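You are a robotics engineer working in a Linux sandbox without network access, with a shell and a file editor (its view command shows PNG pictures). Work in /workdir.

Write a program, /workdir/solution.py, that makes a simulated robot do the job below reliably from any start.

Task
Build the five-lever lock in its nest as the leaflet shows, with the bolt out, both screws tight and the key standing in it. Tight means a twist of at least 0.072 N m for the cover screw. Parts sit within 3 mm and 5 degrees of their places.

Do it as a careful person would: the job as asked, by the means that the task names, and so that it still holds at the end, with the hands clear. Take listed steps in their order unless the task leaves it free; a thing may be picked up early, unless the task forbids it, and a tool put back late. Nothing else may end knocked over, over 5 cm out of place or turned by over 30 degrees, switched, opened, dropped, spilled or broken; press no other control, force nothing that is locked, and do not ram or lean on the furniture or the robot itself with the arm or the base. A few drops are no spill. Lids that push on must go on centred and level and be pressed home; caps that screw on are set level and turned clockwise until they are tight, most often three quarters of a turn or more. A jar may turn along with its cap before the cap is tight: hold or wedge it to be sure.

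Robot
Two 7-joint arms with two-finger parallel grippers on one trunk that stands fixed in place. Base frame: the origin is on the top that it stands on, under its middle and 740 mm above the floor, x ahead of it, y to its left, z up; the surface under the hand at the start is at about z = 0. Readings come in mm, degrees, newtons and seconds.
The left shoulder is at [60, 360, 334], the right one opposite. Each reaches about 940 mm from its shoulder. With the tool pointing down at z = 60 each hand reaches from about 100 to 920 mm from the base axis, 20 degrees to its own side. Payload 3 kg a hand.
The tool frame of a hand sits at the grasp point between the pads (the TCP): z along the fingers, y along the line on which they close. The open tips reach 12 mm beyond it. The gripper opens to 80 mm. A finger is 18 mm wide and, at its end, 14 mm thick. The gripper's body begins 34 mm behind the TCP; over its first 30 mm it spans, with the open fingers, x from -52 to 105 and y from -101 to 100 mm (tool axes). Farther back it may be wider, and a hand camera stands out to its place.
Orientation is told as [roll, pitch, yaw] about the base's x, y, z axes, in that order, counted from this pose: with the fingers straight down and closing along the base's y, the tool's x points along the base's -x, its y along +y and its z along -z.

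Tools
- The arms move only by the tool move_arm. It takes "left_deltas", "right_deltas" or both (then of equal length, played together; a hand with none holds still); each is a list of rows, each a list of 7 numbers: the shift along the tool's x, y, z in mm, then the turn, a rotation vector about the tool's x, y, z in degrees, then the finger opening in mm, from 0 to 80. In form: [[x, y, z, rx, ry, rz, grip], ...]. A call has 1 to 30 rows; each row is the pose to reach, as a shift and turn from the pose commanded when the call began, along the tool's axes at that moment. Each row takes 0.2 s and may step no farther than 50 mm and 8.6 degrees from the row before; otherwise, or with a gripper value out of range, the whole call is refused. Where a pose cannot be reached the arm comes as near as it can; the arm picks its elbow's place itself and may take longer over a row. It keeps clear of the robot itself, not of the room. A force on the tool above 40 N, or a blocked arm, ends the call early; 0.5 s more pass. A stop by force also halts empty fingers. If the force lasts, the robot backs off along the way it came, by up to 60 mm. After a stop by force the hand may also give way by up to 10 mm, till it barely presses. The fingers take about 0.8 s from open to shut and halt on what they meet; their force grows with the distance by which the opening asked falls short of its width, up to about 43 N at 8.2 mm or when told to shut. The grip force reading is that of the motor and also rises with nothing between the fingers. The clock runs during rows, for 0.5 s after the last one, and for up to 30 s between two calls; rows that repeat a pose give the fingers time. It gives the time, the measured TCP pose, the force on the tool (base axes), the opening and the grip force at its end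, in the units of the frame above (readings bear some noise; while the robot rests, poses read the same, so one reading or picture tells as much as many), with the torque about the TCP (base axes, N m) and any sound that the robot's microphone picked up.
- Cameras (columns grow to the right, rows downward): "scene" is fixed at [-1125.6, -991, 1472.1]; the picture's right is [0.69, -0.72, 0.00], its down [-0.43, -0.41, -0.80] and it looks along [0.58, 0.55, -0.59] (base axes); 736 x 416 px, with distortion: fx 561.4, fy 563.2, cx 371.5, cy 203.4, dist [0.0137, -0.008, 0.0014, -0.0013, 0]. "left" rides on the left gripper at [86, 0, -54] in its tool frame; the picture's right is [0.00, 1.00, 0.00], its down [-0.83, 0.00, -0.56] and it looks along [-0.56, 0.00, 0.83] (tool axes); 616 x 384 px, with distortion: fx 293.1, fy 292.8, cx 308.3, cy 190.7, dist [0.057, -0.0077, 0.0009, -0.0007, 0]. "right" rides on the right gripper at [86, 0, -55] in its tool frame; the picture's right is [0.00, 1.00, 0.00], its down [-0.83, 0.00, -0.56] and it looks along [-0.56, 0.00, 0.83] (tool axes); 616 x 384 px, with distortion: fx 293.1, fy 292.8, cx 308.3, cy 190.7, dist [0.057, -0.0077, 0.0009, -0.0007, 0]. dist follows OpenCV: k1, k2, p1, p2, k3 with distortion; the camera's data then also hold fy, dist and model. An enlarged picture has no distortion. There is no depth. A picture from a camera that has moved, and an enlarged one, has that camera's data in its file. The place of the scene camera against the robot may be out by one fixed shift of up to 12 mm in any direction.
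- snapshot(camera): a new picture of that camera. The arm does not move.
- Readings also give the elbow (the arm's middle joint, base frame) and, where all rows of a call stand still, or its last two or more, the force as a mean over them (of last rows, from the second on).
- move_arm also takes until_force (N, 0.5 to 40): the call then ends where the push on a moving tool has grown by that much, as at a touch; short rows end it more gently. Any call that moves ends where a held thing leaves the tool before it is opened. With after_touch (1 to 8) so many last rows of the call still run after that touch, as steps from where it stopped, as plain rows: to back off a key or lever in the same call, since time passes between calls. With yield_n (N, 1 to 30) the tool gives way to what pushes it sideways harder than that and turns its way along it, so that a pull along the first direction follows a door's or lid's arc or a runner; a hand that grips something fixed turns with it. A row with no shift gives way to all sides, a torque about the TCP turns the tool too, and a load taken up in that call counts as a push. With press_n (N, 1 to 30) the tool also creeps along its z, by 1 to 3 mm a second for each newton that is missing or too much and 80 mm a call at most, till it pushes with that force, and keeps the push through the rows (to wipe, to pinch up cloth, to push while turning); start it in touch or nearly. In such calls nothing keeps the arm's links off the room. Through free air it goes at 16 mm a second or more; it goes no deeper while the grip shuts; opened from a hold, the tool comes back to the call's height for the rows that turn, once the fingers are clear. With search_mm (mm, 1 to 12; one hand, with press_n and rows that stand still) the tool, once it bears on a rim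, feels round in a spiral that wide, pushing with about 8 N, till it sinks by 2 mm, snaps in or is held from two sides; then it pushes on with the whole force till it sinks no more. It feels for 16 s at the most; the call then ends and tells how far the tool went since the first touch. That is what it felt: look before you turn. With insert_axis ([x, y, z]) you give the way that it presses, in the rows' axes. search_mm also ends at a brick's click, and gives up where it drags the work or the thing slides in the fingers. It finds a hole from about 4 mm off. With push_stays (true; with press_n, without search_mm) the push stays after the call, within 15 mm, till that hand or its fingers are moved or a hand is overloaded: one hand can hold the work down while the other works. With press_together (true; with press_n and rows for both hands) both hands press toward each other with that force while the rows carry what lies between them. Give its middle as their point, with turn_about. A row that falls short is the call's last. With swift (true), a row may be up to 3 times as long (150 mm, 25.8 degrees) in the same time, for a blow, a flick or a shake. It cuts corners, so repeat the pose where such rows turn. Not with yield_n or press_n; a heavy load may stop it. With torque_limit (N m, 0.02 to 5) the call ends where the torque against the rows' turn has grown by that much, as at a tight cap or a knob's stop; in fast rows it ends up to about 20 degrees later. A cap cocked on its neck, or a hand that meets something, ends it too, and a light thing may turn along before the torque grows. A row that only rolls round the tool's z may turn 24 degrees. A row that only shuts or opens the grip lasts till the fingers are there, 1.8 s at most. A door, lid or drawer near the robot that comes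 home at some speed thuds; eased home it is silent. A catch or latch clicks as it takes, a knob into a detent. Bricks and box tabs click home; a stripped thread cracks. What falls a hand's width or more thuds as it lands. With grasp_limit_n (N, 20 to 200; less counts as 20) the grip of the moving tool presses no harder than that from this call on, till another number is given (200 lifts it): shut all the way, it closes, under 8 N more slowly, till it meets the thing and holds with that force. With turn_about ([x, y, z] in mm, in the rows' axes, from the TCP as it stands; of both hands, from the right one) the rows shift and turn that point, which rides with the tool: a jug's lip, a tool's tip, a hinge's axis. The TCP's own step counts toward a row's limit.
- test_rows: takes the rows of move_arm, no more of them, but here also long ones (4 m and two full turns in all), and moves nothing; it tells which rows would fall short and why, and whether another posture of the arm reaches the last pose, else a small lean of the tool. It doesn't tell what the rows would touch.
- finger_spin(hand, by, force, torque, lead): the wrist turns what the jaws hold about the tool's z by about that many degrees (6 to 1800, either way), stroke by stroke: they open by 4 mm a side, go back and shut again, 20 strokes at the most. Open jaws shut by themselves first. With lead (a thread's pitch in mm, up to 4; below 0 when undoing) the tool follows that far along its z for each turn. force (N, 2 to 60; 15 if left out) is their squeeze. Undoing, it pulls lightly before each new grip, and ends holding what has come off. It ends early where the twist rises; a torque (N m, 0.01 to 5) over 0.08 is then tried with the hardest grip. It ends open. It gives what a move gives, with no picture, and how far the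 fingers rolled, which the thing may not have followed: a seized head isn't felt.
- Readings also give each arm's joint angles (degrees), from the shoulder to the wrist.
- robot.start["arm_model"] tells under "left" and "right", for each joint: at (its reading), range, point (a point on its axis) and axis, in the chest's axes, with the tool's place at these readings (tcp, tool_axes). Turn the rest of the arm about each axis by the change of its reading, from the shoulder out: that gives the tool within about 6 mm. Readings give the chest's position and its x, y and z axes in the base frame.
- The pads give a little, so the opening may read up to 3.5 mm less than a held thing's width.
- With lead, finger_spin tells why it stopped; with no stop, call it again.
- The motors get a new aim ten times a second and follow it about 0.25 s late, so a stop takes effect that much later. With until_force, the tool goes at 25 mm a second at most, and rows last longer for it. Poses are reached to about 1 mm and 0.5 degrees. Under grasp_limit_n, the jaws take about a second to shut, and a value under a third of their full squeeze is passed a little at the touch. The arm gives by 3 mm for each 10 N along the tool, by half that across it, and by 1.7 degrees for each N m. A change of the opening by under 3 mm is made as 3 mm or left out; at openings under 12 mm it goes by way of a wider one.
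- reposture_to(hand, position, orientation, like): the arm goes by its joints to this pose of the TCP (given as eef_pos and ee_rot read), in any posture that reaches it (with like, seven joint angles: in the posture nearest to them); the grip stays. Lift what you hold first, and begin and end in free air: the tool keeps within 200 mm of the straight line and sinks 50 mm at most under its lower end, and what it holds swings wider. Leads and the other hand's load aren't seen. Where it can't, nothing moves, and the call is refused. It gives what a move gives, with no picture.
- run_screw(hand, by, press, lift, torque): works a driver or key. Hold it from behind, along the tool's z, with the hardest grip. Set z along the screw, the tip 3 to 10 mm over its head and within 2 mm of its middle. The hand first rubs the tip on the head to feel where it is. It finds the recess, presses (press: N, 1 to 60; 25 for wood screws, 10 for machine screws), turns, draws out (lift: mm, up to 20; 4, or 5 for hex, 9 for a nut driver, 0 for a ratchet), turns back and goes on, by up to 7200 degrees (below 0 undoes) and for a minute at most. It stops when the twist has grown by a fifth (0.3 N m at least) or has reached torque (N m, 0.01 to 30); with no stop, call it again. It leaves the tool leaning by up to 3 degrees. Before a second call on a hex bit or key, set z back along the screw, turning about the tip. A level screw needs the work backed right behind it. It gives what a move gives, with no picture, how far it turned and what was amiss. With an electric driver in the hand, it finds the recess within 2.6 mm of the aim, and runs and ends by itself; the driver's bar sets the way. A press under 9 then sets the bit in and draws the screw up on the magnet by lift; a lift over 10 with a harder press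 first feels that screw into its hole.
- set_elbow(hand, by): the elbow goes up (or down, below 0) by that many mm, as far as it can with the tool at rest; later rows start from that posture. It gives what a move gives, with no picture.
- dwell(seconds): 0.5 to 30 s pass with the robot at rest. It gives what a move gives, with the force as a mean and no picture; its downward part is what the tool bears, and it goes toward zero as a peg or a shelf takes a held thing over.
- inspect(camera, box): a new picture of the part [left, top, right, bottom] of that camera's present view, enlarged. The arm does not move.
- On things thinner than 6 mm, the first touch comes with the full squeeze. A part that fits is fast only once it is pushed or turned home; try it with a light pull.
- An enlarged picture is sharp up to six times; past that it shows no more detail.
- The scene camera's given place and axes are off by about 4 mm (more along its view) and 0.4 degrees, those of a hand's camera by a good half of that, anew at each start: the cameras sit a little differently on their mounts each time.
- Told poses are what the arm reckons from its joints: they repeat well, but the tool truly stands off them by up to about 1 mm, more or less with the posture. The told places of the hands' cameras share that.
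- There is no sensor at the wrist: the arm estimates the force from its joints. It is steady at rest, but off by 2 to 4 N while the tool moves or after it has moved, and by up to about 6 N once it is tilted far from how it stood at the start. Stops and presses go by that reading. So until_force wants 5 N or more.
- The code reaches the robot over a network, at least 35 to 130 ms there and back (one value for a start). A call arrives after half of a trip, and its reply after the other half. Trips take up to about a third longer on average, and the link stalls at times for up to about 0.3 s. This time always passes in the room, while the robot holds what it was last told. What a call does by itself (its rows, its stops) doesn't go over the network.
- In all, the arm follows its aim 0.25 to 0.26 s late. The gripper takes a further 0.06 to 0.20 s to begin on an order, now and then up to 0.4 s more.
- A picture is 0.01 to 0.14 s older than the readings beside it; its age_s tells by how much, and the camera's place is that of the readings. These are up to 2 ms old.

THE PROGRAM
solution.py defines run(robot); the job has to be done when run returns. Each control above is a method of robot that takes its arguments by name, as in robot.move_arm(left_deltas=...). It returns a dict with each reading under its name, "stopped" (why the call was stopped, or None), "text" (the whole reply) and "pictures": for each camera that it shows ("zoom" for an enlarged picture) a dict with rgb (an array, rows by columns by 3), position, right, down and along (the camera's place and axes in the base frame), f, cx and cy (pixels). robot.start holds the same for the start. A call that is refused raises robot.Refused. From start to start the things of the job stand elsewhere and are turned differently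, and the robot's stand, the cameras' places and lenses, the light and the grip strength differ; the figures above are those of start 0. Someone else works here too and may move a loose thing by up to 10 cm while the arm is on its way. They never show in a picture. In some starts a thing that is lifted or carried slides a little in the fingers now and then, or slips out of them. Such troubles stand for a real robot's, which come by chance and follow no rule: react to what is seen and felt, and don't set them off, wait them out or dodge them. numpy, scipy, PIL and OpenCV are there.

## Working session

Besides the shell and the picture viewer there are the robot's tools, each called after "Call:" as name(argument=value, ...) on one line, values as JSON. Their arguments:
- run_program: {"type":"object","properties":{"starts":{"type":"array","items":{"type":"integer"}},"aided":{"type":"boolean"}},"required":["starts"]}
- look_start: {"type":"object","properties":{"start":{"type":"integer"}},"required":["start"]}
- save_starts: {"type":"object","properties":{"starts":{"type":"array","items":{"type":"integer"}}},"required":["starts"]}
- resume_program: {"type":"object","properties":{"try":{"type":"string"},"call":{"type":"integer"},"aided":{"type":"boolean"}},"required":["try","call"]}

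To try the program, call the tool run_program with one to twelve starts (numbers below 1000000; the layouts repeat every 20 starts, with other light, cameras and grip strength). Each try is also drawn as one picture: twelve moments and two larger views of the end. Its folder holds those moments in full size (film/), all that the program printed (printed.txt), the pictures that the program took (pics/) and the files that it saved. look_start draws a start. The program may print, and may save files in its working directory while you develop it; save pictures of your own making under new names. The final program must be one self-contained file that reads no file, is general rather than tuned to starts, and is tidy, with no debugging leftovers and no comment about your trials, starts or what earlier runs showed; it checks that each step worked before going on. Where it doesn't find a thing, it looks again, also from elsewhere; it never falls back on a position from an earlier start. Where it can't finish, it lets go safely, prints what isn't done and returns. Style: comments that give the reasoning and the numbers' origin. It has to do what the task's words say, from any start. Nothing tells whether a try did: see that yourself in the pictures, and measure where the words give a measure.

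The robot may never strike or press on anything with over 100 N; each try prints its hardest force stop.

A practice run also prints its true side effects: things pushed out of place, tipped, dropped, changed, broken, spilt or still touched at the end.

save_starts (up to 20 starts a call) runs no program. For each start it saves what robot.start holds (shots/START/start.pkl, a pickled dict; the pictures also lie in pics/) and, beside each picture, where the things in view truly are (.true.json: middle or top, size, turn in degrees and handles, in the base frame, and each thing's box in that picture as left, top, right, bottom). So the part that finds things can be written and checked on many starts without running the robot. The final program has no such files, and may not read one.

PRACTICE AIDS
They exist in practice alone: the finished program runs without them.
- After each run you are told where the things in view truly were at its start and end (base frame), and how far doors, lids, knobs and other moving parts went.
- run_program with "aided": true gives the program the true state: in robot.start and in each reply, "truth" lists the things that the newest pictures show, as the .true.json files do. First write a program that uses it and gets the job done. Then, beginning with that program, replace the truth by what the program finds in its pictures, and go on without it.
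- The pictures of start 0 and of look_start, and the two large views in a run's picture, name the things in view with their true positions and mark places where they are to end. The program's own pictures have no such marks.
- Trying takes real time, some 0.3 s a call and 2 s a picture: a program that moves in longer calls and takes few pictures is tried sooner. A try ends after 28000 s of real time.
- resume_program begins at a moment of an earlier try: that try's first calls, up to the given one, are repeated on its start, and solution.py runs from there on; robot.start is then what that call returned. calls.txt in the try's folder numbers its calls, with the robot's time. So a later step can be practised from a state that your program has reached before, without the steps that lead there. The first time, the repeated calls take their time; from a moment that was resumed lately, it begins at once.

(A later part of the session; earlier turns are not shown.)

```bash
cd /workdir && cat src/40_room.py src/50_hand.py
```

```text
# ----------------------------------------------------------------------------------------------
# The things on the bench, how the parts are held, and how much room there is
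# ----------------------------------------------------------------------------------------------

class Thing:
    """cell is the grid (mm) on which it is searched for; rests are the ways it can lie, the usual one first."""

    def __init__(self, name, shape, cell=3.0, rests=(np.eye(4),), pose=None):
        self.name, self.shape, self.cell, self.rests, self.pose = name, shape, cell, rests, pose

    def middle(self):
        return apply(self.pose, self.shape.ball[0])

    def matches(self, view, T):
        return True

    def likeness(self, view, T):
        return view.agreement(self.shape, T)

    def fit(self, views, T, spread, screens):
        return refine(views, self.shape, T, spread, screens=screens, about=frame(apply(T, self.shape.ball[0])))


@dataclasses.dataclass(eq=False)
class Hold:
    """The pads close along the axis on the point; they reach so far below it, and the part's faces so far above it."""
    point: tuple
    axis: np.ndarray
    width: float
    below: float
    above: float


class Part(Thing):
    """A thing to build in.  place is given in the case's frame; it is lined up entry mm above that."""
    pitches = (20, 10, 30, 0, 40, -10, 46, -20, -30)  # best first: the camera sees more from higher up
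    squeeze = 200  # N, the hardest grip
    sink = -0.6  # how far the fingertips may reach below its underside
    let_go = 0.0  # how far above its place it is released
    slack = 6  # how much the jaws open for that
    tip = 22  # from how steep a tilt it still falls flat when it is let go on the bench
    loose = (1.8, 1.6, 3, 4)  # how far off its place it may seem: sideways, in height, tilted and turned

    def __init__(self, name, shape, cell, rests, holds, place, entry):
        super().__init__(name, shape, cell, rests)
        self.holds, self.place, self.entry = holds, place, entry
        self.flats = rests[:1]  # the ways in which it is put down on the bench
        self.sure = False  # whether its pose is good enough to plan a grasp

    def goals(self, case):
        return [(case @ self.place, 0)]

    def nearest_goal(self, goal, T):
        """Of the goals that are as good as this one, the one nearest to the pose T."""
        return goal

    def resting(self, case):
        """Where it comes to lie once it is let go in its place."""
        return case @ self.place

    def tidied(self, T):
        """Of the poses that look alike, the one that the holds are meant for."""
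        return T

    def is_home(self, case):
        """Within the task's 3 mm and 5 degrees; a part that hangs on a rim is 2.4 mm or more too high."""
        off = to_six(inv(self.resting(case)) @ self.pose)
        return (np.abs([np.hypot(*off[:2]), off[2], np.hypot(*off[3:5]), off[5]]) < self.loose).all()

    def set_downs(self, flat):
        """Poses on the bench from which it falls into this one, each with its tilt.

        Near the bench the tool can swing through only 80 degrees, too few to right a part that has toppled.
        """
        if self.pose[2, :3] @ flat[2, :3] > 0.7:
            return [(flat, 0)]
        about = frame(self.shape.ball[0])
        tilted = [(flat @ about @ turn(*(a * hold.axis)) @ inv(about), abs(a))
                  for hold in self.holds for a in np.multiply((-0.5, 0.5, -1, 1), self.tip)]
        return [(flat, 0)] + [(raised(T, -apply(T, self.shape.points)[:, 2].min()), a) for T, a in tilted]


class Lever(Part):
    sink = 1.8  # its edges are only 2 mm high
    slack = 4  # the case's wall stands right behind one finger
    tip = 74
    loose = (2.0, 2.8, 3.5, 5)  # one that hangs on a pin is 5.7 mm or more too high
    # Colour of each dot against the brass round it: logarithms of the ratios in red, green and blue.
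    DOTS = {'red': (-0.14, -1.01, -0.39), 'green': (-1.28, -0.25, -0.14), 'white': (-0.02, 0.16, 0.82),
            'blue': (-1.27, -0.65, 0.76), 'black': (-1.26, -1.08, -0.37)}

    def __init__(self, colour, level):
        holds = [Hold((-47, 0, 1), Y, 24, 2.8, 1), Hold((-23, 0, 1), X, 62, 2.8, 1)]
        # The pack starts on the bolt's 2.9 mm tail and grows by 2.3 mm a lever; the pivot ends at z = 30.
        z = FLOOR + 3 + 2.3 * level
        super().__init__(colour + ' lever', LEVERS[colour], 1.3, [np.eye(4), shift(z=2) @ turn(rx=180)], holds,
                         shift(*PIVOT, z) @ turn(rz=1.5), 32 - z)  # turned a little, to make room at the wall
        self.colour = colour
        self.let_go = max(2.5, 18.5 - z)  # on both pins by then, and the fingers' shanks still clear the rim

    def resting(self, case):
        return case @ frame(self.place[:3, 3])

    def matches(self, view, T):
        if lean(T) > 90:
            return True
        dot = [(x, y, 2) for r in (1.5, 3, 4.5) for x, y in arc(*DOT, r, n=12)]
        brass = [(x, y, 2) for x in np.linspace(-52, -26, 12) for y in (-9, 9)]
        dot, brass = (np.median(view.colours(view.project(apply(T, P))[None])[0], 0) + 5 for P in (dot, brass))
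        off = np.log(dot / brass) - np.array(list(self.DOTS.values()))
        off -= 0.6 * off.mean(1, keepdims=True)  # brass shines, so its brightness tells less than its hue
        return list(self.DOTS)[np.linalg.norm(off, axis=1).argmin()] == self.colour


class Curtain(Part):
    def tidied(self, T):
        return T @ shift(z=18.5) @ turn(ry=180) if lean(T) > 100 else T  # both ends are alike


class Screw(Part):
    """It is taken by the head with the tool leaning one way, and stands upright once the tool leans the other."""
    pitches = (50, 45, 40, -30, -25, 0)
    squeeze = 20
    let_go = 0.1
    tip = 50

    def __init__(self, name, boss):
        holds = [Hold((0, 0, 1.5), turn(rz=a)[:3, 1], 9.2, 4, 1.5) for a in (0, 90, 45, 135)]
        holds += [Hold((0, y, -3.9), Z, 16.2, 4, 1.5) for y in (-5, 5)]  # end to end, for one that lies along a wall
        # Lying, it rests on its head's rim and its tip.  Its place here is only the start of the
        # thread: the tip 4 mm into the hole.
        super().__init__(name, SCREW, 0.7, [shift(z=4.5) @ turn(ry=77), shift(z=4.2) @ turn(ry=180)], holds,
                         shift(*boss, RIM + 8), 6.5)
        self.hole = shift(*boss, RIM)

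    def likeness(self, view, T):
        return view.agreement(SCREW, T) + 2 * hue_match(view, SCREW, T)[0]

    def fit(self, views, T, spread, screens):
        """By its edges, or by its hue and then only the nearest edges, whichever fits better."""
        fits = [super().fit(views, T, spread, screens)]
        if len(views) == 1:
            about = frame(apply(T, SCREW.ball[0]))
            turned = [about @ turn(rz=a + b) @ inv(about) @ T for a in (0, -5, 5, -10, 10) for b in (0, 180)]
            T = max((hue_match(views[0], SCREW, U, 3) for U in turned), key=lambda match: match[0])[1]
        fits.append(refine(views, SCREW, T, np.minimum(spread, (0.15, 0.15, 0.3, 3, 3, 1)), (0.5, 0.4, 0.3), screens,
                           frame(apply(T, SCREW.ball[0]))))
        for fit in fits:
            hue = np.mean([hue_match(view, SCREW, fit.pose)[0] for view in views])
            fit.edge, fit.hue = fit.quality, hue  #DEV
            fit.quality, fit.merit = max(fit.quality, (fit.quality + hue) / 2), fit.merit + 4 * hue
        return best(fits)

    def goals(self, case):
        return [(case @ self.place @ turn(rz=a), 0) for a in range(0, 360, 30)]

    def nearest_goal(self, goal, T):
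        return goal @ turn(rz=heading(inv(goal) @ T))

    def resting(self, case):
        return raised(case @ self.hole, 5)  # on the first turn of the thread

    def tidied(self, T):
        x, y = -T[2, :2] if 15 < lean(T) < 165 else T[0, :2]
        return T @ turn(rz=math.degrees(math.atan2(y, x)))

    def is_home(self, case):
        x, y, z = (inv(case @ self.hole) @ self.pose)[:3, 3]
        return np.hypot(x, y) < 1.8 and -1.5 < z < 8 and lean(self.pose) < 10


def lock_parts():
    """The loose parts in the leaflet's order, steps 2 to 11."""
    bolt = Part('bolt', BOLT, 2.0, [np.eye(4), shift(z=13) @ turn(rx=90), shift(z=13) @ turn(rx=-90)],
                # By the heavy head; the tips stay 6.5 mm up, clear of the tail and of the nest's brackets.
                [Hold((-39.35, 0, 12), X, 35.3, 5.5, 6), Hold((-53.5, 0, 12), Y, 26, 5.5, 6)],
                shift(-14.9, 12, FLOOR), 23.5)  # thrown out: the pivot stands in the slot's inner end
    levers = [Lever(colour, level) for level, colour in enumerate(LEVERS)]
    toppled = [shift(z=7.5) @ turn(ry=90) @ turn(rz=a) for a in (-15, 195, 90, -90)]
    holds = [Hold((0, 0, 12.5), X, 15, 6, 6), Hold((0, -1.95, 12.5), Y, 18.9, 6, 6)]
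    holds += [Hold((1.3 * side, -2.1, 12.5), turn(rz=15 * side)[:3, 1], 19.7, 6, 6) for side in (-1, 1)]  # level once it has toppled
    holds += [Hold((0, -2, 9.25), Z, 18.5, 6, 6)]
    curtain = Curtain('curtain', CURTAIN, 1.0, [np.eye(4), *toppled], holds, shift(*KEYHOLE, FLOOR), 5)
    cover = Part('cover', COVER, 2.5, [np.eye(4)],  # by the escutcheon
                 [Hold((1, -23, 9), X, 16.8, 5.4, 5.3), Hold((1, -23, 9), Y, 24.9, 5.4, 5.3)], shift(z=BOSS_TOP), 5)
    screws = [Screw('screw %d' % (i + 1), boss) for i, boss in enumerate(BOSSES)]
    key = Part('key', KEY, 1.2, [np.eye(4), shift(z=3) @ turn(ry=90), shift(z=3) @ turn(ry=-90)],
               # By the bow's rim, so that the camera sees the key's face and not just its edge.
               [Hold((0, 0, 63.1), turn(rx=a)[:3, 1], 26, 6, 6) for a in (0, 28, -28)], shift(*KEYHOLE, FLOOR), 36)
    key.pitches, key.flats = (0, 10, 20, -10, 30, 40, -20, 46, -30), key.rests[1:]
    key.loose = (2.0, 2.5, 4, 5)
    return bolt, levers, curtain, cover, screws, key


def skin(*ranges, step):
    """Points on the faces of a box."""
    P = np.stack(np.meshgrid(*(np.linspace(a, b, 1 + math.ceil((b - a) / step)) for a, b in ranges)), -1).reshape(-1, 3)
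    return P[((P == P.min(0)) | (P == P.max(0))).any(1)]


def padded(points, room):
    return np.c_[points, np.full(len(points), room)]


PAD = skin((-9, 9), (0, 14.5), (-5.7, 12), step=2.3)  # a fingertip, with y counted from its gripping face


@functools.lru_cache(maxsize=None)
def hand_skin(opening):
    """Points on the hand in the tool's frame, each with the room that it should keep."""
    shank = skin((-9.5, 9.5), (8, 15), (-36, -5.7), step=4)
    shank[:, 1] += (-5.7 - shank[:, 2]) / 30 * (14 + 11 * (shank[:, 1] - 8) / 7)
    finger = np.r_[padded(PAD, 0), padded(shank, 1.5)] + (0, opening / 2, 0, 0)
    camera = skin((24, 109), (-25, 25), (-90, -49), step=8)
    camera[:, 2] = np.minimum(camera[:, 2], np.interp(camera[:, 0], (95, 109), (-49, -68)))
    body = np.r_[skin((-24, 24), (-102, 102), (-100, -34), step=8), skin((-52.5, -30), (-16, 16), (-80, -45), step=8), camera]
    wrist = [(x, y, z) for z in range(-260, -100, 15) for x, y in arc(0, 0, 50 if z > -150 else 62)]
    return np.r_[finger, finger * (1, -1, 1, 1), padded(body, 3), padded(wrist, 8)]


def moved(T, points):
    """Apply a pose to padded points."""
    return np.c_[apply(T, points[:, :3]), points[:, 3]]


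def grasp(part, hold, sign, pitch):
    """The tool's pose for this hold, leaning by pitch about the line on which the jaws close."""
    y = part.pose[:3, :3] @ hold.axis * sign
    x = np.cross(y, Z) / np.linalg.norm(np.cross(y, Z))
    axes = np.c_[x, y, np.cross(x, y)]
    point = apply(part.pose, hold.point)
    below = min(hold.below, ((point - apply(part.pose, part.shape.points)) @ axes[:, 2]).max() + part.sink)
    tool = tool_pose((0, 0, 0), pitch=pitch)
    face = apply(tool, PAD[PAD[:, 1] == 0])
    lowest = face[:, 2].min()
    middle = face[face[:, 2] < lowest + below + hold.above, 0].mean()  # of the pads' share that bears
    return frame(point, axes) @ shift(-middle, 0, -below - lowest) @ tool


class Room:
    def __init__(self, things):
        self.things = things

    def screens(self, *without):
        return [(thing.shape, thing.pose) for thing in self.things if thing.pose is not None and thing not in without]

    def clearance(self, points, *without):
        """The least room (mm, up to 30) between padded points and the bench or anything on it."""
        least = min(30.0, (points[:, 2] - points[:, 3]).min())
        for shape, T in self.screens(*without):
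            middle, radius = shape.ball
            near = points[np.linalg.norm(points[:, :3] - apply(T, middle), axis=1) - points[:, 3] < radius + least]
            if len(near):
                least = min(least, (shape.distance(apply(inv(T), near[:, :3])) - near[:, 3]).min())
        return least


# ----------------------------------------------------------------------------------------------
# One hand: moving, gripping and looking
# ----------------------------------------------------------------------------------------------

class Trouble(Exception):
    """A step did not work."""


class Arm:
    """The chain of joints, from the robot's own model; it foretells how the controller will move them."""

    def __init__(self, start, side, tool):
        model, chest = start['arm_model'][side], frame(start['chest position'], np.transpose(start['chest axes']))
        self.at, self.limits, self.tool = np.array(model['at']), np.array(model['range']), tool
        self.points, self.axes = apply(chest, model['point']), np.array(model['axis']) @ chest[:3, :3].T

    def place(self, joints):
        """The tool's pose, and a point on each joint's axis and its direction."""
        T, points, axes = np.eye(4), [], []
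        turns = Rotation.from_rotvec(self.axes * (joints - self.at)[:, None], degrees=True).as_matrix()
        for point, axis, R in zip(self.points, self.axes, turns):
            points.append(apply(T, point))
            axes.append(T[:3, :3] @ axis)
            T = T @ frame(point - R @ point, R)
        return T @ self.tool, np.array(points), np.array(axes)

    def toward(self, joints, target, third=None):
        """A step of the joints toward the target: the smallest one, or one that also sets joint 3."""
        T, points, axes = self.place(joints)
        J = np.r_[np.cross(axes, T[:3, 3] - points).T / 1000, axes.T]
        miss = np.r_[(target - T)[:3, 3] / 1000, Rotation.from_matrix(target[:3, :3] @ T[:3, :3].T).as_rotvec()]
        if third is not None:
            J, miss = np.r_[J, np.eye(7)[2:3]], np.r_[miss, math.radians(third - joints[2])]
        return joints + np.degrees(J.T @ np.linalg.solve(J @ J.T + 1e-5 * np.eye(len(J)), miss))

    def follow(self, joints, poses):
        """The joints along a way.  The controller always takes the smallest step, so the elbow drifts."""
        track = [joints]
        for A, B in zip(poses, poses[1:]):
            for T in steps(A, B, 30, 6):
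                track.append(self.toward(track[-1], T))
        return track

    def swivelled(self, joints, third):
        """The posture with the tool where it is and joint 3 at this angle."""
        target = self.place(joints)[0]
        for angle in [*np.linspace(joints[2], third, 12), third, third]:
            joints = self.toward(joints, target, angle)
        return joints


class Hand:
    def __init__(self, robot, side):
        self.robot, self.side = robot, side
        self.sign = 1 if side == 'left' else -1
        self.read(robot.start)
        self.arm = Arm(robot.start, side, self.pose)
        self.shoulder = self.arm.points[1]
        self.aim = self.pose  # the commanded pose, which rows count from
        self.opening = 80.0
        self.part = self.held = None  # what it holds, and that part's pose in the tool's frame
        picture = robot.start['pictures'][side]
        self.mount = self.told_mount = inv(self.pose) @ told_camera(picture)
        self.focal, self.centre = picture['f'], np.array([picture['cx'], picture['cy']])
        self.picture_size = np.array(picture['rgb'].shape[1::-1])

    def read(self, reply):
        self.reply = reply
        _clock[0] = reply['time_s']  #DEV
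        self.pose = tool_pose(reply[self.side + '_eef_pos'], *reply[self.side + '_ee_rot'])
        self.gap = reply[self.side + '_finger_gap']
        self.joints = np.array(reply[self.side + '_joint angles'])

    def robot_time(self): return _clock[0]  #DEV

    # -- where it can go

    def polar(self, T):
        """Bearing and distance from the shoulder, height, the wrist's roll (about joint 7), pitch and roll."""
        dx, dy = T[:2, 3] - self.shoulder[:2]
        bearing = math.degrees(math.atan2(dy, dx))
        yaw, pitch, roll = Rotation.from_matrix((T @ DOWN)[:3, :3]).as_euler('ZYX', degrees=True)
        return np.array([bearing, math.hypot(dx, dy), T[2, 3], (self.sign * (yaw - bearing) + 225) % 360 - 225, pitch, roll])

    def from_polar(self, v):
        bearing, distance, z, twist, pitch, roll = v
        x, y = self.shoulder[:2] + distance * turn(rz=bearing)[:2, 0]
        return tool_pose((x, y, z), roll, pitch, bearing + self.sign * twist)

    def wrist(self, T):
        """The wrist's middle: 207 mm behind the TCP, and 88 mm aside toward the shoulder."""
        behind = apply(T, (0, 0, -207))
        aside = (self.shoulder - behind) * (1, 1, 0)
        aside -= T[:3, 2] * (aside @ T[:3, 2])
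        return behind + 88 * aside / np.linalg.norm(aside)

    def strain(self, T):
        """0 where the arm is at ease, and growing toward its limits.

        The elbow's range keeps the wrist 205 to 719 mm from the shoulder; joint 7 ends at -209 and 119 degrees.
        """
        span, twist = np.linalg.norm(self.wrist(T) - self.shoulder), self.polar(T)[3]
        if not (200 < span < 715 and -212 < twist < 122):
            return math.inf
        return max(0, 260 - span, span - 655) / 15 + max(0, abs(twist + 45) - 125) / 12

    def body(self, T, opening, loaded=True):
        """Padded points on the hand, its wrist and its load, with the tool at T."""
        points = [moved(T, hand_skin(round(opening))), padded([self.wrist(T)], 58)]
        if self.part and loaded:
            points.append(padded(apply(T @ self.held, self.part.shape.points[::3]), 0))
        return np.concatenate(points)

    def arc_way(self, A, B, height, pace):
        """Poses from above A to above B, at least so high, round the shoulder and within the wrist's range."""
        a, b = self.polar(A), self.polar(B)
        a[2], b[2] = max(a[2], height), max(b[2], height)
        length = math.hypot(math.radians(b[0] - a[0]) * max(a[1], b[1]), *(b - a)[1:3])
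        angle = math.hypot(b[0] - a[0] + self.sign * (b[3] - a[3]), *(b - a)[4:])
        n = max(1, math.ceil(length / pace), math.ceil(angle / (pace / 5)))
        return [self.from_polar(a + (b - a) * i / n) for i in range(n + 1)]

    def can_follow(self, poses):
        """Ask the controller whether the arm gets through these poses."""
        poses = [poses[round(i)] for i in np.linspace(0, len(poses) - 1, min(30, len(poses)))]
        try:
            text = self.robot.test_rows(**self.rows(poses, [self.opening] * len(poses)))['text']
        except self.robot.Refused as refusal:
            log('   refused', refusal)  #DEV
            return False
        if 'every row is in reach' not in text: log('   test', self.side, text[:230].replace('\n', ' '))  #DEV
        return 'every row is in reach' in text

    # -- moving

    def rows(self, poses, openings):
        rows, spin = [], np.zeros(3)
        for T, opening in zip(poses, openings):
            v = to_six(inv(self.aim) @ T)
            long_way = v[3:] * (1 - 360 / max(np.linalg.norm(v[3:]), 1))  # a turn may go on past 180 degrees
            spin = min(v[3:], long_way, key=lambda r: np.linalg.norm(r - spin))
            rows.append([float(a) for a in (*v[:3], *spin, opening)])
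        return {self.side + '_deltas': rows}

    def play(self, poses, openings=None, **options):
        """Run rows through these poses, 20 a call so that no call turns the tool by 180 degrees.

        Returns whether the last pose was reached.
        """
        openings = np.clip(np.broadcast_to(self.opening if openings is None else openings, len(poses)), 0, 80)
        poses, openings = mishap(self, poses, openings)  #DEV
        for i in range(0, len(poses), 20):
            self.read(self.robot.move_arm(**self.rows(poses[i:i + 20], openings[i:i + 20]), **options))
            self.aim, self.opening = poses[i:i + 20][-1], openings[i:i + 20][-1]
            off, angle = apart(self.aim, self.pose)
            if self.reply['stopped'] or off > 3 or angle > 1.5: show(self, '   !')  #DEV
            if self.reply['stopped'] or off > 2.5 or angle > 1:
                self.aim = self.pose
            if self.part and self.gap < self.grip_width - 2.5:
                self.part.pose, self.part.sure = self.pose @ self.held, False
                lost, self.part = self.part, None
                raise Trouble('the %s slipped out of the fingers' % lost.name)
            if self.reply['stopped'] or off > 8 or angle > 3:
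                return False
        return True

    def move(self, target, pace=40.0, **options):
        return self.play(steps(self.aim, target, pace), **options)

    def go(self, target, pace=40.0):
        if not self.move(target, pace):
            raise Trouble('the %s arm was stopped' % self.side)

    def rise(self, dz, pace=15.0):
        self.go(raised(self.aim, dz), pace)

    def grip(self, opening, **options):
        self.play([self.aim] * 3, opening, **options)

    def settle(self, T, within):
        """Go to T and work off what the joints' friction leaves sideways (about 0.5 mm a move)."""
        self.go(T, 10)
        for _ in range(4):
            miss = T[:3, 3] - self.pose[:3, 3]
            if np.hypot(*miss[:2]) <= within:
                break
            log('      settle', miss)  #DEV
            self.go(shift(*(0.7 * miss)) @ self.aim)

    def lower(self, z, pace=2.0, enough=math.inf):
        """Go straight down till the TCP is at z or something is touched; return how far it fell short.

        The force reading wavers, so a touch that leaves it more than enough mm short is tried once more.
        """
        for _ in range(2):
            end = raised(self.aim, z - self.pose[2, 3])
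            near = raised(end, np.clip(self.pose[2, 3] - z, 0, 3))  # a fingertip meets the bench hard unless it creeps
            self.play(steps(self.aim, near, pace) + steps(near, end, 1), until_force=6)
            if self.pose[2, 3] - z < enough:
                break
        return self.pose[2, 3] - z

    def feel_in(self):
        """Press down lightly and feel round till what is held sinks in."""
        down = [float(v) for v in -self.aim[2, :3]]
        self.play([self.aim] * 3, press_n=8, search_mm=3, insert_axis=down)
        show(self, '   felt')  #DEV
        self.aim = self.pose

    def reposture(self, joints):
        """Change the arm's posture with the tool where it is."""
        yaw, pitch, roll = Rotation.from_matrix((self.aim @ DOWN)[:3, :3]).as_euler('ZYX', degrees=True).tolist()
        with contextlib.suppress(self.robot.Refused):  # then nothing has moved
            self.read(self.robot.reposture_to(hand=self.side, position=self.aim[:3, 3].tolist(),
                                              orientation=[roll, pitch, yaw], like=joints.tolist()))
        if self.reply['stopped'] or apart(self.aim, self.pose)[0] > 2.5:
            self.aim = self.pose

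    # -- looking

    def sees(self, T, points, opening):
        """The share of these points that the camera would see with the tool at T."""
        P = apply(inv(T), points)
        Q = apply(inv(self.mount), P)
        inside = (np.abs(self.focal * Q[:, :2] / Q[:, 2:]) < self.picture_size / 2 - 15).all(1)
        return (inside & ~jaws_shape(round(opening)).hides(P, self.mount[:3, 3], -0.9)).mean()

    def picture(self, lo, hi):
        """An enlarged picture that holds this window of the camera's view."""
        lo, hi = np.clip(lo, 0, self.picture_size), np.clip(hi, 0, self.picture_size)
        size = self.picture_size * np.clip(((hi - lo) / self.picture_size).max(), 1 / 6, 1)
        lo = np.clip((lo + hi - size) / 2, 0, self.picture_size - size)
        picture = self.robot.inspect(camera=self.side, box=[int(v) for v in (*lo, *(lo + size))])['pictures']['zoom']
        tool = told_camera(picture) @ inv(self.told_mount)
        return View(picture, tool @ self.mount, self, tool)

    def look(self, points, margin=5.0):
        """An enlarged picture that holds these points with so many mm round them."""
        Q = apply(inv(self.pose @ self.mount), points)
        depth = np.maximum(Q[:, 2:], 20)
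        pixels, pad = self.centre + self.focal * Q[:, :2] / depth, self.focal * margin / depth
        return self.picture((pixels - pad).min(0), (pixels + pad).max(0))

    def panorama(self):
        """The whole view at twice the sharpness, put together from its quarters."""
        size = self.picture_size
        whole = {'rgb': np.zeros((*2 * size[::-1], 3), np.uint8), 'f': 2 * self.focal, 'cx': size[0], 'cy': size[1]}
        for corner in itertools.product((0, 0.48), repeat=2):
            tile = self.picture(size * corner, size * np.add(corner, 0.52))
            k = whole['f'] / tile.focal
            cv2.warpAffine(tile.rgb, np.c_[k * np.eye(2), size - k * tile.centre], tuple(2 * size), whole['rgb'],
                           cv2.INTER_LINEAR, cv2.BORDER_TRANSPARENT)
        return View(whole, tile.eye, self, tile.tool)

    def calibrate(self):
        """Find where the camera truly sits (some 5 mm and 0.3 degrees off at most) from its view of the open pads."""
        views = [self.look([apply(self.pose, (2, side * 46, 3))], 23) for side in (-1, 1)]
        pads = copy.copy(jaws_shape(self.gap))
        pads.solids = []
        for view in views:
            view.eye, view.screens = self.told_mount, []

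        def fitted(views, T):
            return refine(views, pads, T, (3, 3, 3, 0.25, 0.25, 0.25), (2.5, 1.5, 1.0, 0.6, 0.4, 0.3, 0.2),
                          about=frame(self.told_mount[:3, 3]))

        # One pad first: with the distance wrong, a fit to both would cling to one of them.
        guesses = [shift(*(depth * self.told_mount[:3, 2])) for depth in (0, -4, 4)]
        fit = best(fitted(views, fitted([view], T).pose)
                   for view in views for _, T in scan(view, pads, guesses, 9, 0.3, 2, plane=self.told_mount))
        log('calibrate', self.side, to_six(fit.pose), 'q %.2f' % fit.quality)  #DEV
        if fit.quality > 0.8:
            self.mount = inv(fit.pose) @ self.told_mount
        return fit.quality > 0.8
```

```bash
cd /workdir && cat src/60_find.py
```

```text
# ----------------------------------------------------------------------------------------------
# The workplace: getting about and finding things
# ----------------------------------------------------------------------------------------------

LYING = (3, 3, 0.7, 0.25, 0.25, 5)  # the arm's own error leaves the bench's height and tilt a little open
ANYHOW = (3, 3, 4, 8, 8, 5)
SEEN = 0.5  # true fits show 0.6 to 0.95 of the expected edges, false ones under 0.45


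class Workplace:
    def __init__(self, robot):
        self.hands = self.left, self.right = Hand(robot, 'left'), Hand(robot, 'right')
        self.leaflet, self.carton = Thing('leaflet', LEAFLET, 8), Thing('carton', CARTON, 4)
        self.nest, self.case = Thing('nest', NEST), Thing('case', CASE, 2.5)
        self.rack, self.block = Thing('rack', RACK), Thing('key block', BLOCK, 2.5)
        self.driver = Thing('screwdriver', DRIVER, rests=[shift(z=6) @ turn(ry=87)])
        self.bolt, self.levers, self.curtain, self.cover, self.screws, self.key = lock_parts()
        self.parts = [self.bolt, *self.levers, self.curtain, self.cover, *self.screws, self.key]
        self.tall = [self.leaflet, self.carton, Thing('mast', MAST, pose=np.eye(4))]
        self.tall += [Thing('arm', ARM_FOOT, pose=shift(*hand.shoulder[:2]) @ shift(-10)) for hand in self.hands]
        self.room = Room([*self.tall, self.nest, self.case, self.rack, self.block, self.driver, *self.parts])
        self.done = []  # the parts that are in the lock

    # -- getting about

    def way(self, hand, A, B, opening):
        """Poses from A up, across as low as is clear, and down to B; None if there is no way.

        A load travels low, so that it comes to no harm if it slips.
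        """
        low, wanted = (min(A[2, 3], B[2, 3]), 10) if hand.part else (70, 25)
        for room, top in ((wanted, low + 160), (3, 450)):
            for height in np.arange(low, top, 12):
                across = hand.arc_way(A, B, height, 20)
                if all(self.room.clearance(hand.body(T, opening), hand.part) >= room for T in across):
                    return hand.arc_way(A, B, height, 25 if hand.part else 40)
        return None

    def awkwardness(self, hand, joints):
        """0 with the elbow straight above the arm and the links clear of everything; 1 is uneasy."""
        _, shoulder, _, elbow, wrist, _, _ = hand.arm.place(joints)[1]
        across = np.cross(wrist - shoulder, Z)
        aside = (elbow - shoulder) @ across / np.linalg.norm(across)
        outward = hand.sign * (elbow - shoulder)[1]  # a wall may stand 120 mm beyond the elbow's rest
        spare = np.minimum(joints - hand.arm.limits[:, 0], hand.arm.limits[:, 1] - joints)
        room = Room(self.tall[:2]).clearance(padded(np.linspace(elbow, wrist, 6), 60))
        return (aside / 110) ** 2 + max(0, outward - 90) / 15 + np.maximum(0, 5 - spare).sum() / 5 + max(0, 20 - room) / 10

    def easiest(self, hand, joints, poses):
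        """The joints' track through these poses and its awkwardness, after a change of posture at the first if that pays."""
        def tried(start, effort):
            track = hand.arm.follow(start, poses)
            return max(self.awkwardness(hand, q) for q in track[::-2]) + (track[-1][2] / 70) ** 2 + effort, track

        options = [tried(joints, 0)]
        for third in (0, -25, 25, -50, 50):
            if min(cost for cost, _ in options) > 0.6:
                start = hand.arm.swivelled(joints, third)
                # On the way there the tool strays by about 10 mm for 40 degrees of joint 3.
                strays = [hand.arm.place(q)[0] for q in np.linspace(joints, start, 5)]
                if apart(strays[-1], strays[0])[0] < 1 and all(self.room.clearance(hand.body(T, hand.opening)) > 5 for T in strays[1:4]):
                    options.append(tried(start, 0.3))
        return min(options, key=lambda option: option[0])

    def limber(self, hand, poses):
        """Give the arm, in free air, the posture from which it gets through these poses most easily."""
        cost, track = self.easiest(hand, hand.joints, [hand.aim, *poses])
        if track[0] is not hand.joints:
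            q = hand.joints  #DEV
            hand.reposture(track[0])
            log('   limber', hand.side, '%.1f' % cost, q.round(), hand.joints.round(), 'REFUSED' if abs(hand.joints - track[0]).max() > 12 else '')  #DEV
        elif cost > 1: log('   awkward', hand.side, '%.1f' % cost, hand.joints.round())  #DEV

    def travel(self, hand, target, opening=None):
        opening = hand.opening if opening is None else opening
        across = self.way(hand, hand.aim, target, max(opening, hand.opening))
        if across is None:
            raise Trouble('there is no clear way for the %s hand' % hand.side)
        pace = 25 if hand.part else 45
        up = steps(hand.aim, across[0], pace) + [across[0]]  # a repeated row keeps the arm from cutting the corner
        poses = up + [T for A, B in zip(across, across[1:]) for T in steps(A, B, 48, 8.4)]
        poses += [across[-1]] + steps(across[-1], target, pace)
        if not hand.part:
            self.limber(hand, poses)
        told = hand.arm.follow(hand.joints, [hand.aim, *poses])[-1]  #DEV
        if not hand.play(poses, [hand.opening] * len(up) + [opening] * (len(poses) - len(up))):
            raise Trouble('the %s arm was stopped on its way' % hand.side)
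        if abs(told - hand.joints).max() > 12: log('   foretold', told.round(), hand.joints.round())  #DEV

    def park(self, hand):
        """The left hand waits high up, since a wall stands at its side; the right one swings outward."""
        home = tool_pose((370, 400, 480)) if hand is self.left else tool_pose((300, -680, 430), yaw=-50)
        if apart(hand.aim, home)[0] > 20:
            self.travel(hand, home, 80)

    def alone(self, hand):
        self.park(self.right if hand is self.left else self.left)

    def reaches(self, hand, targets, opening):
        """Whether the empty hand gets to the first of these poses and on through the others."""
        across = self.way(hand, hand.aim, targets[0], max(opening, hand.opening))
        if across is None:
            return False
        cost, track = self.easiest(hand, hand.joints, [hand.aim, *across, targets[0]])
        if cost > 2.5 + self.awkwardness(hand, hand.joints) or self.easiest(hand, track[-1], targets)[0] > 2.5:
            log('   uneasy', hand.side, '%.1f' % cost, track[-1].round())  #DEV
            return False
        self.alone(hand)
        return hand.can_follow(across[::3] + across[-1:] + list(targets))

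    def vantage(self, place, distance):
        """Bring a camera over this place, with room for a step aside; return its hand."""
        options = []
        for hand, pitch, yaw, more in itertools.product(self.hands, (25, 5), (0, 45, -45, 90, -90), (0, 90)):
            T = tool_pose((0, 0, 0), pitch=pitch, yaw=yaw)
            # The middle of what the fingers leave free lies 25 degrees from the tool's z.
            T[:3, 3] = place - apply(T, hand.mount[:3, 3] + (distance + more) * turn(ry=-25)[:3, 2])
            cost = hand.strain(T) + (25 - pitch) / 15 + abs(yaw) / 60 + more / 40 + apart(hand.aim, T)[0] / 200
            options.append((cost, hand, T))
        for cost, hand, T in sorted(options, key=lambda option: option[0]):
            poses = [T, T @ shift(y=70)]
            if cost < math.inf and all(self.room.clearance(hand.body(P, 80)) > 15 for P in poses) and self.reaches(hand, poses, 80):
                self.travel(hand, T, 80)
                return hand
        return None

    # -- finding

    def sweep(self, thing, sights, screens, rests=None, keep=3):
        """Search whole areas (x0, x1, y0, y1) of views for a thing; return fits, the best first."""
        shape, cell, peaks = thing.shape, thing.cell, []
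        for view, (x0, x1, y0, y1) in sights:
            mask = view.unexplained(screens)
            nx, ny = (math.ceil(side / min(220 * cell, 320)) for side in (x1 - x0, y1 - y0))
            dx, dy = (x1 - x0) / nx, (y1 - y0) / ny
            for i, j, rest in itertools.product(range(nx), range(ny), thing.rests[:1] if rests is None else rests):
                T = shift(*(np.array([x0 + (i + 0.5) * dx, y0 + (j + 0.5) * dy]) - apply(rest, shape.ball[0])[:2])) @ rest
                peaks += [(*peak, view) for peak in scan(view, shape, spun(shape, T, cell), max(dx, dy) / 2 + 5, cell, keep, mask)]
        fits = []
        for score, T, view in sorted(peaks, key=lambda peak: -peak[0])[:keep]:
            fine = max(cell / 2.5, 0.8)
            T = scan(view, shape, spun(shape, T, fine, math.degrees(2.5 * cell / shape.ball[1])), 3 * cell, fine, 1)[0][1]
            fit = refine([view], shape, T, (cell, cell, 1, 0.2, 0.2, 2), np.multiply((2, 1.2, 0.8, 0.5), max(fine, 1)), screens)
            fit.merit = score + fit.quality
            if thing.matches(view, fit.pose):
                fits.append(fit)
        return sorted(fits, key=lambda fit: -fit.merit)

    def closer(self, hand, thing, guesses, reach, spread=LYING, sweep=8, screens=None):
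        """Take an enlarged picture and fit the thing near the guessed poses, turned by up to sweep degrees."""
        shape, screens = thing.shape, self.room.screens(thing) if screens is None else screens
        view = hand.look(np.concatenate([apply(T, shape.points[::5]) for T in guesses]), reach)
        cell = max(thing.cell / 2.5, 1 / view.scale(guesses[0][:3, 3]))
        peaks = scan(view, shape, [U for T in guesses for U in spun(shape, T, cell, sweep)], reach, cell, 6)
        fits = [thing.fit([view], T, spread, screens) for score, T in peaks if score > 0.7 * peaks[0][0]]
        fit = best(fit for fit in fits if thing.matches(view, fit.pose))
        keep(view, thing.name, fit, screens, 'score %.2f' % peaks[0][0])  #DEV
        return fit

    def stereo(self, hand, part, first, doubt=12):
        """Add a view from the hand's new place to the first fit, whose height may be off by doubt mm."""
        shape, middle = part.shape, part.shape.ball[0]
        ray = apply(first.pose, middle) - first.views[0].eye[:3, 3]
        guesses = [shift(*(ray * dz / ray[2])) @ first.pose for dz in sorted(np.arange(-doubt, doubt + 0.1, 0.75), key=abs)]
        view = hand.look(np.concatenate([apply(T, shape.points) for T in guesses[-2:]]), 6)
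        views, screens = first.views + [view], self.room.screens(part)
        T = part.tidied(max(guesses, key=lambda T: part.likeness(view, T)))
        about = frame(apply(T, middle))
        fit = part.fit(views, T, ANYHOW, screens)
        # Small tilts are measured poorly, and a part lies flat more likely than not.
        up = max((rest[2, :3] for rest in part.rests), key=lambda up: up @ T[2, :3])
        flat = about @ frame(axes=Rotation.align_vectors([Z], [T[:3, :3] @ up])[0].as_matrix()) @ inv(about) @ T
        flat = part.fit(views, flat, (2, 2, 2, 0.25, 0.25, 4), screens)
        fit = flat if flat.quality > fit.quality - 0.04 else fit
        keep(view, part.name + ' stereo', fit, screens, 'flat' if fit is flat else 'TILTED (flat %.2f)' % flat.quality)  #DEV
        if fit.quality < SEEN:
            return False
        part.pose, part.sure = part.tidied(fit.pose), True
        return True

    def in_lock(self, T):
        return np.linalg.norm((T - self.case.pose)[:2, 3]) < 62

    def case_view(self, hand):
        view = hand.look(apply(self.case.pose, self.case.shape.points), 4)
        view.screens += [(hand.part.shape, view.tool @ hand.held)] if hand.part else []
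        return view

    def refit_case(self, hand, *earlier):
        """Measure the case in the posture at hand, since the arm's error differs by up to 1 mm; return the change."""
        shape, views = self.case.shape, [*earlier, self.case_view(hand)]
        screens = self.room.screens(self.case, self.nest, hand.part)
        guesses = [T for view in views for _, T in scan(view, shape, [self.case.pose], 3, 0.7, 1)] + [self.case.pose]
        fit = best(refine(views, shape, T, (1, 1, 0.6, 0.2, 0.2, 0.5), (1.2, 0.8, 0.5, 0.35, 0.3), screens) for T in guesses)
        for view in earlier: keep_all(view, 'case first', [(shape, fit.pose, (0, 255, 0), screens)], screens)  #DEV
        keep(views[-1], 'case', fit, screens, 'change %s' % to_six(inv(self.case.pose) @ fit.pose))  #DEV
        change = fit.pose @ inv(self.case.pose) if fit.quality > SEEN else np.eye(4)
        for thing in (self.case, self.nest, *self.done):
            thing.pose = change @ thing.pose
        return change

    def screw_guesses(self, sights, part):
        """Screws mirror the bench, so from afar they show as small bright spots rather than by their outline."""
        screens = self.room.screens(part)
        found = [(strength, place) for view, (x0, x1, y0, y1) in sights for strength, place in spots(view, screens)
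                 if strength > 0.12 and x0 < place[0] < x1 and y0 < place[1] < y1]
        log('  spots', ' '.join('%.2f(%d,%d)' % (s, *p[:2]) for s, p in found))  #DEV
        return [shift(*place[:2]) @ shift(*-apply(part.rests[0], SCREW.ball[0])[:2]) @ part.rests[0]
                for _, place in sorted(found, key=lambda spot: -spot[0])]

    def survey(self):
        """Look over the whole bench from high up."""
        ahead = []
        for hand in self.hands:
            hand.go(raised(hand.aim, 420 - hand.aim[2, 3]))  # above the leaflet, wherever it stands
        for hand in self.hands:
            hand.go(tool_pose((380, 280 * hand.sign, 420), pitch=-5))
            ahead.append((hand.picture((0, 0), hand.picture_size), (380, 760, *sorted((-50 * hand.sign, 600 * hand.sign)))))
        for hand, y in zip(self.hands, (110, -220)):  # here each camera sees what the other's fingers hide
            hand.go(tool_pose((365, y, 400), pitch=34))
            if not hand.calibrate():
                hand.go(tool_pose((400, y, 400)))
                hand.calibrate()
                hand.go(tool_pose((365, y, 400), pitch=34))
        for view, _ in ahead:
            view.eye = view.tool @ view.hand.mount
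        left, right = self.left.panorama(), self.right.panorama()
        sights = [(left, (20, 600, -55, 560)), (right, (20, 600, -600, -55))]
        crossed = [(right, (20, 600, -55, 250)), (left, (20, 600, -360, -55))]

        def note(thing, *choices, on=None, **options):
            """Search these sets of views in turn; return the hand that saw the thing."""
            for choice in choices:
                fits = self.sweep(thing, choice, self.room.screens(thing, on), **options)
                if fits: log('  survey', thing.name, to_six(fits[0].pose), 'merit %.2f q %.2f' % (fits[0].merit, fits[0].quality))  #DEV
                if fits and fits[0].merit > 0.85:
                    thing.pose, thing.sure = fits[0].pose, True
                    return fits[0].views[0].hand
            return None

        note(self.leaflet, ahead[:1], ahead[1:], sights)
        note(self.carton, ahead[1:], ahead[:1])
        hand = note(self.nest, sights, crossed)
        fit = hand and self.closer(hand, self.case, [self.nest.pose, self.nest.pose @ turn(rz=180)], 6, sweep=2)
        if not fit or fit.quality < SEEN:
            raise Trouble('the case was not found')
        self.case.pose = self.nest.pose = fit.pose
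        if note(self.rack, sights, crossed):
            corners = apply(self.rack.pose, RACK.points)
            area = np.c_[corners.min(0), corners.max(0)][:2].ravel()
            for lever in self.levers:
                note(lever, [(left, area)], [(right, area)], on=self.rack, rests=[shift(z=12)], keep=6)
        note(self.cover, sights, crossed)
        hand = note(self.block, sights, crossed)
        if hand:  # the key stands at one end of its block, 3 mm above the bench
            fits = [self.closer(hand, self.key, [self.block.pose @ turn(rz=a) @ shift(25.5, 2, 3)], 6, (2, 2, 1, 2, 2, 3), 5) for a in (0, 180)]
            if best(fits).quality > SEEN:
                self.key.pose, self.key.sure = best(fits).pose, True
        note(self.driver, sights, ahead)
        note(self.bolt, sights, crossed, ahead)
        note(self.curtain, sights, crossed)
        screws = list(self.screws)
        for T in sorted(self.screw_guesses(sights, None), key=lambda T: apart(T, self.case.pose)[0]):
            fit = screws and self.closer(self.left if T[1, 3] > -55 else self.right, screws[0], [T], 9, sweep=180)
            if fit and fit.quality > SEEN + 0.03:
                screw = screws.pop(0)
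                screw.pose, screw.sure = screw.tidied(fit.pose), True
        for view in (left, right): keep_all(view, 'panorama', self.room.screens())  #DEV

    def look_round(self, part, place, reaches):
        """Search for a part that may lie anyhow, and on anything, within so many mm of this place."""
        hand = self.vantage(place, 2.3 * max(reaches))
        if hand is None:
            return False
        # Till two views tell the part's height, there is no knowing what else could hide it.
        tall = [(thing.shape, thing.pose) for thing in self.tall if thing.pose is not None]
        taken = [other.middle() for other in self.parts if other.shape is part.shape and other is not part and other.pose is not None]
        fits = []
        for reach in reaches:
            sights = [(hand.look([place], reach + part.shape.ball[1] / 2), np.repeat(place[:2], 2) + (-reach, reach, -reach, reach))]
            keep_all(sights[0][0], 'round ' + part.name, [])  #DEV
            rests = [raised(rest, z) for rest in part.rests for z in (3, 26)]
            guesses = [fit.pose for fit in self.sweep(part, sights, tall, rests, 8)[:4]]
            if part in self.screws:
                guesses = self.screw_guesses(sights, part)[:2] + guesses
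            for T in guesses:
                if all(np.linalg.norm((middle - apply(T, part.shape.ball[0]))[:2]) > 8 for middle in taken):
                    fit = self.closer(hand, part, self.variants(hand, part, T), 7, ANYHOW, 180 if part in self.screws else 6, tall)
                    fits += [fit] if fit and fit.quality > 0.4 else []
                    taken += [apply(T, part.shape.ball[0])] if part in self.screws else []
                if fits and best(fits).quality > 0.8:
                    break
            if fits and best(fits).quality > 0.65:
                break
        if fits:
            hand.go(hand.aim @ shift(y=70))
        found = any(self.stereo(hand, part, fit, 30) for fit in sorted(fits, key=lambda fit: -fit.merit)[:4])
        if found and self.in_lock(part.pose):
            self.refit_case(hand)
        return found

    def variants(self, hand, part, T):
        """Poses that look much like T from where the hand is: tilted, and down on the bench or up on the lock."""
        middle = apply(T, part.shape.ball[0])
        ray = middle - (hand.pose @ hand.mount)[:3, 3]
        if part in self.screws:
            poses = [frame(middle) @ turn(ry=a) @ frame(-SCREW.ball[0]) for a in (0, 20, 38, 56, 77, 100, 180)]
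        else:
            tilts = [(0, 0)] + [(a * x, a * y) for a in (14, 30) for x, y in arc(0, 0, 1, n=6)]
            poses = [frame(middle) @ turn(*tilt) @ frame(-middle) @ T for tilt in tilts]
        return [shift(*(ray * (z - apply(U, part.shape.points)[:, 2].min()) / ray[2])) @ U for U in poses for z in (4, 26)]

    def locate(self, part):
        """Find a part again: near where it was (it may have been moved by 100 mm), else anywhere."""
        start = self.case.middle() if part.pose is None else part.middle()
        if part.pose is not None and self.look_round(part, np.r_[start[:2], 10], (45, 125)):
            return
        places = [np.array([x, self.case.pose[1, 3] + y, 10.0]) for x in (170, 400) for y in (-400, -150, 100, 350)]
        for place in sorted(places, key=lambda place: np.linalg.norm(place - start)):
            if self.look_round(part, place, (140,)):
                return
        part.pose = None
        raise Trouble('the %s was not found' % part.name)
```

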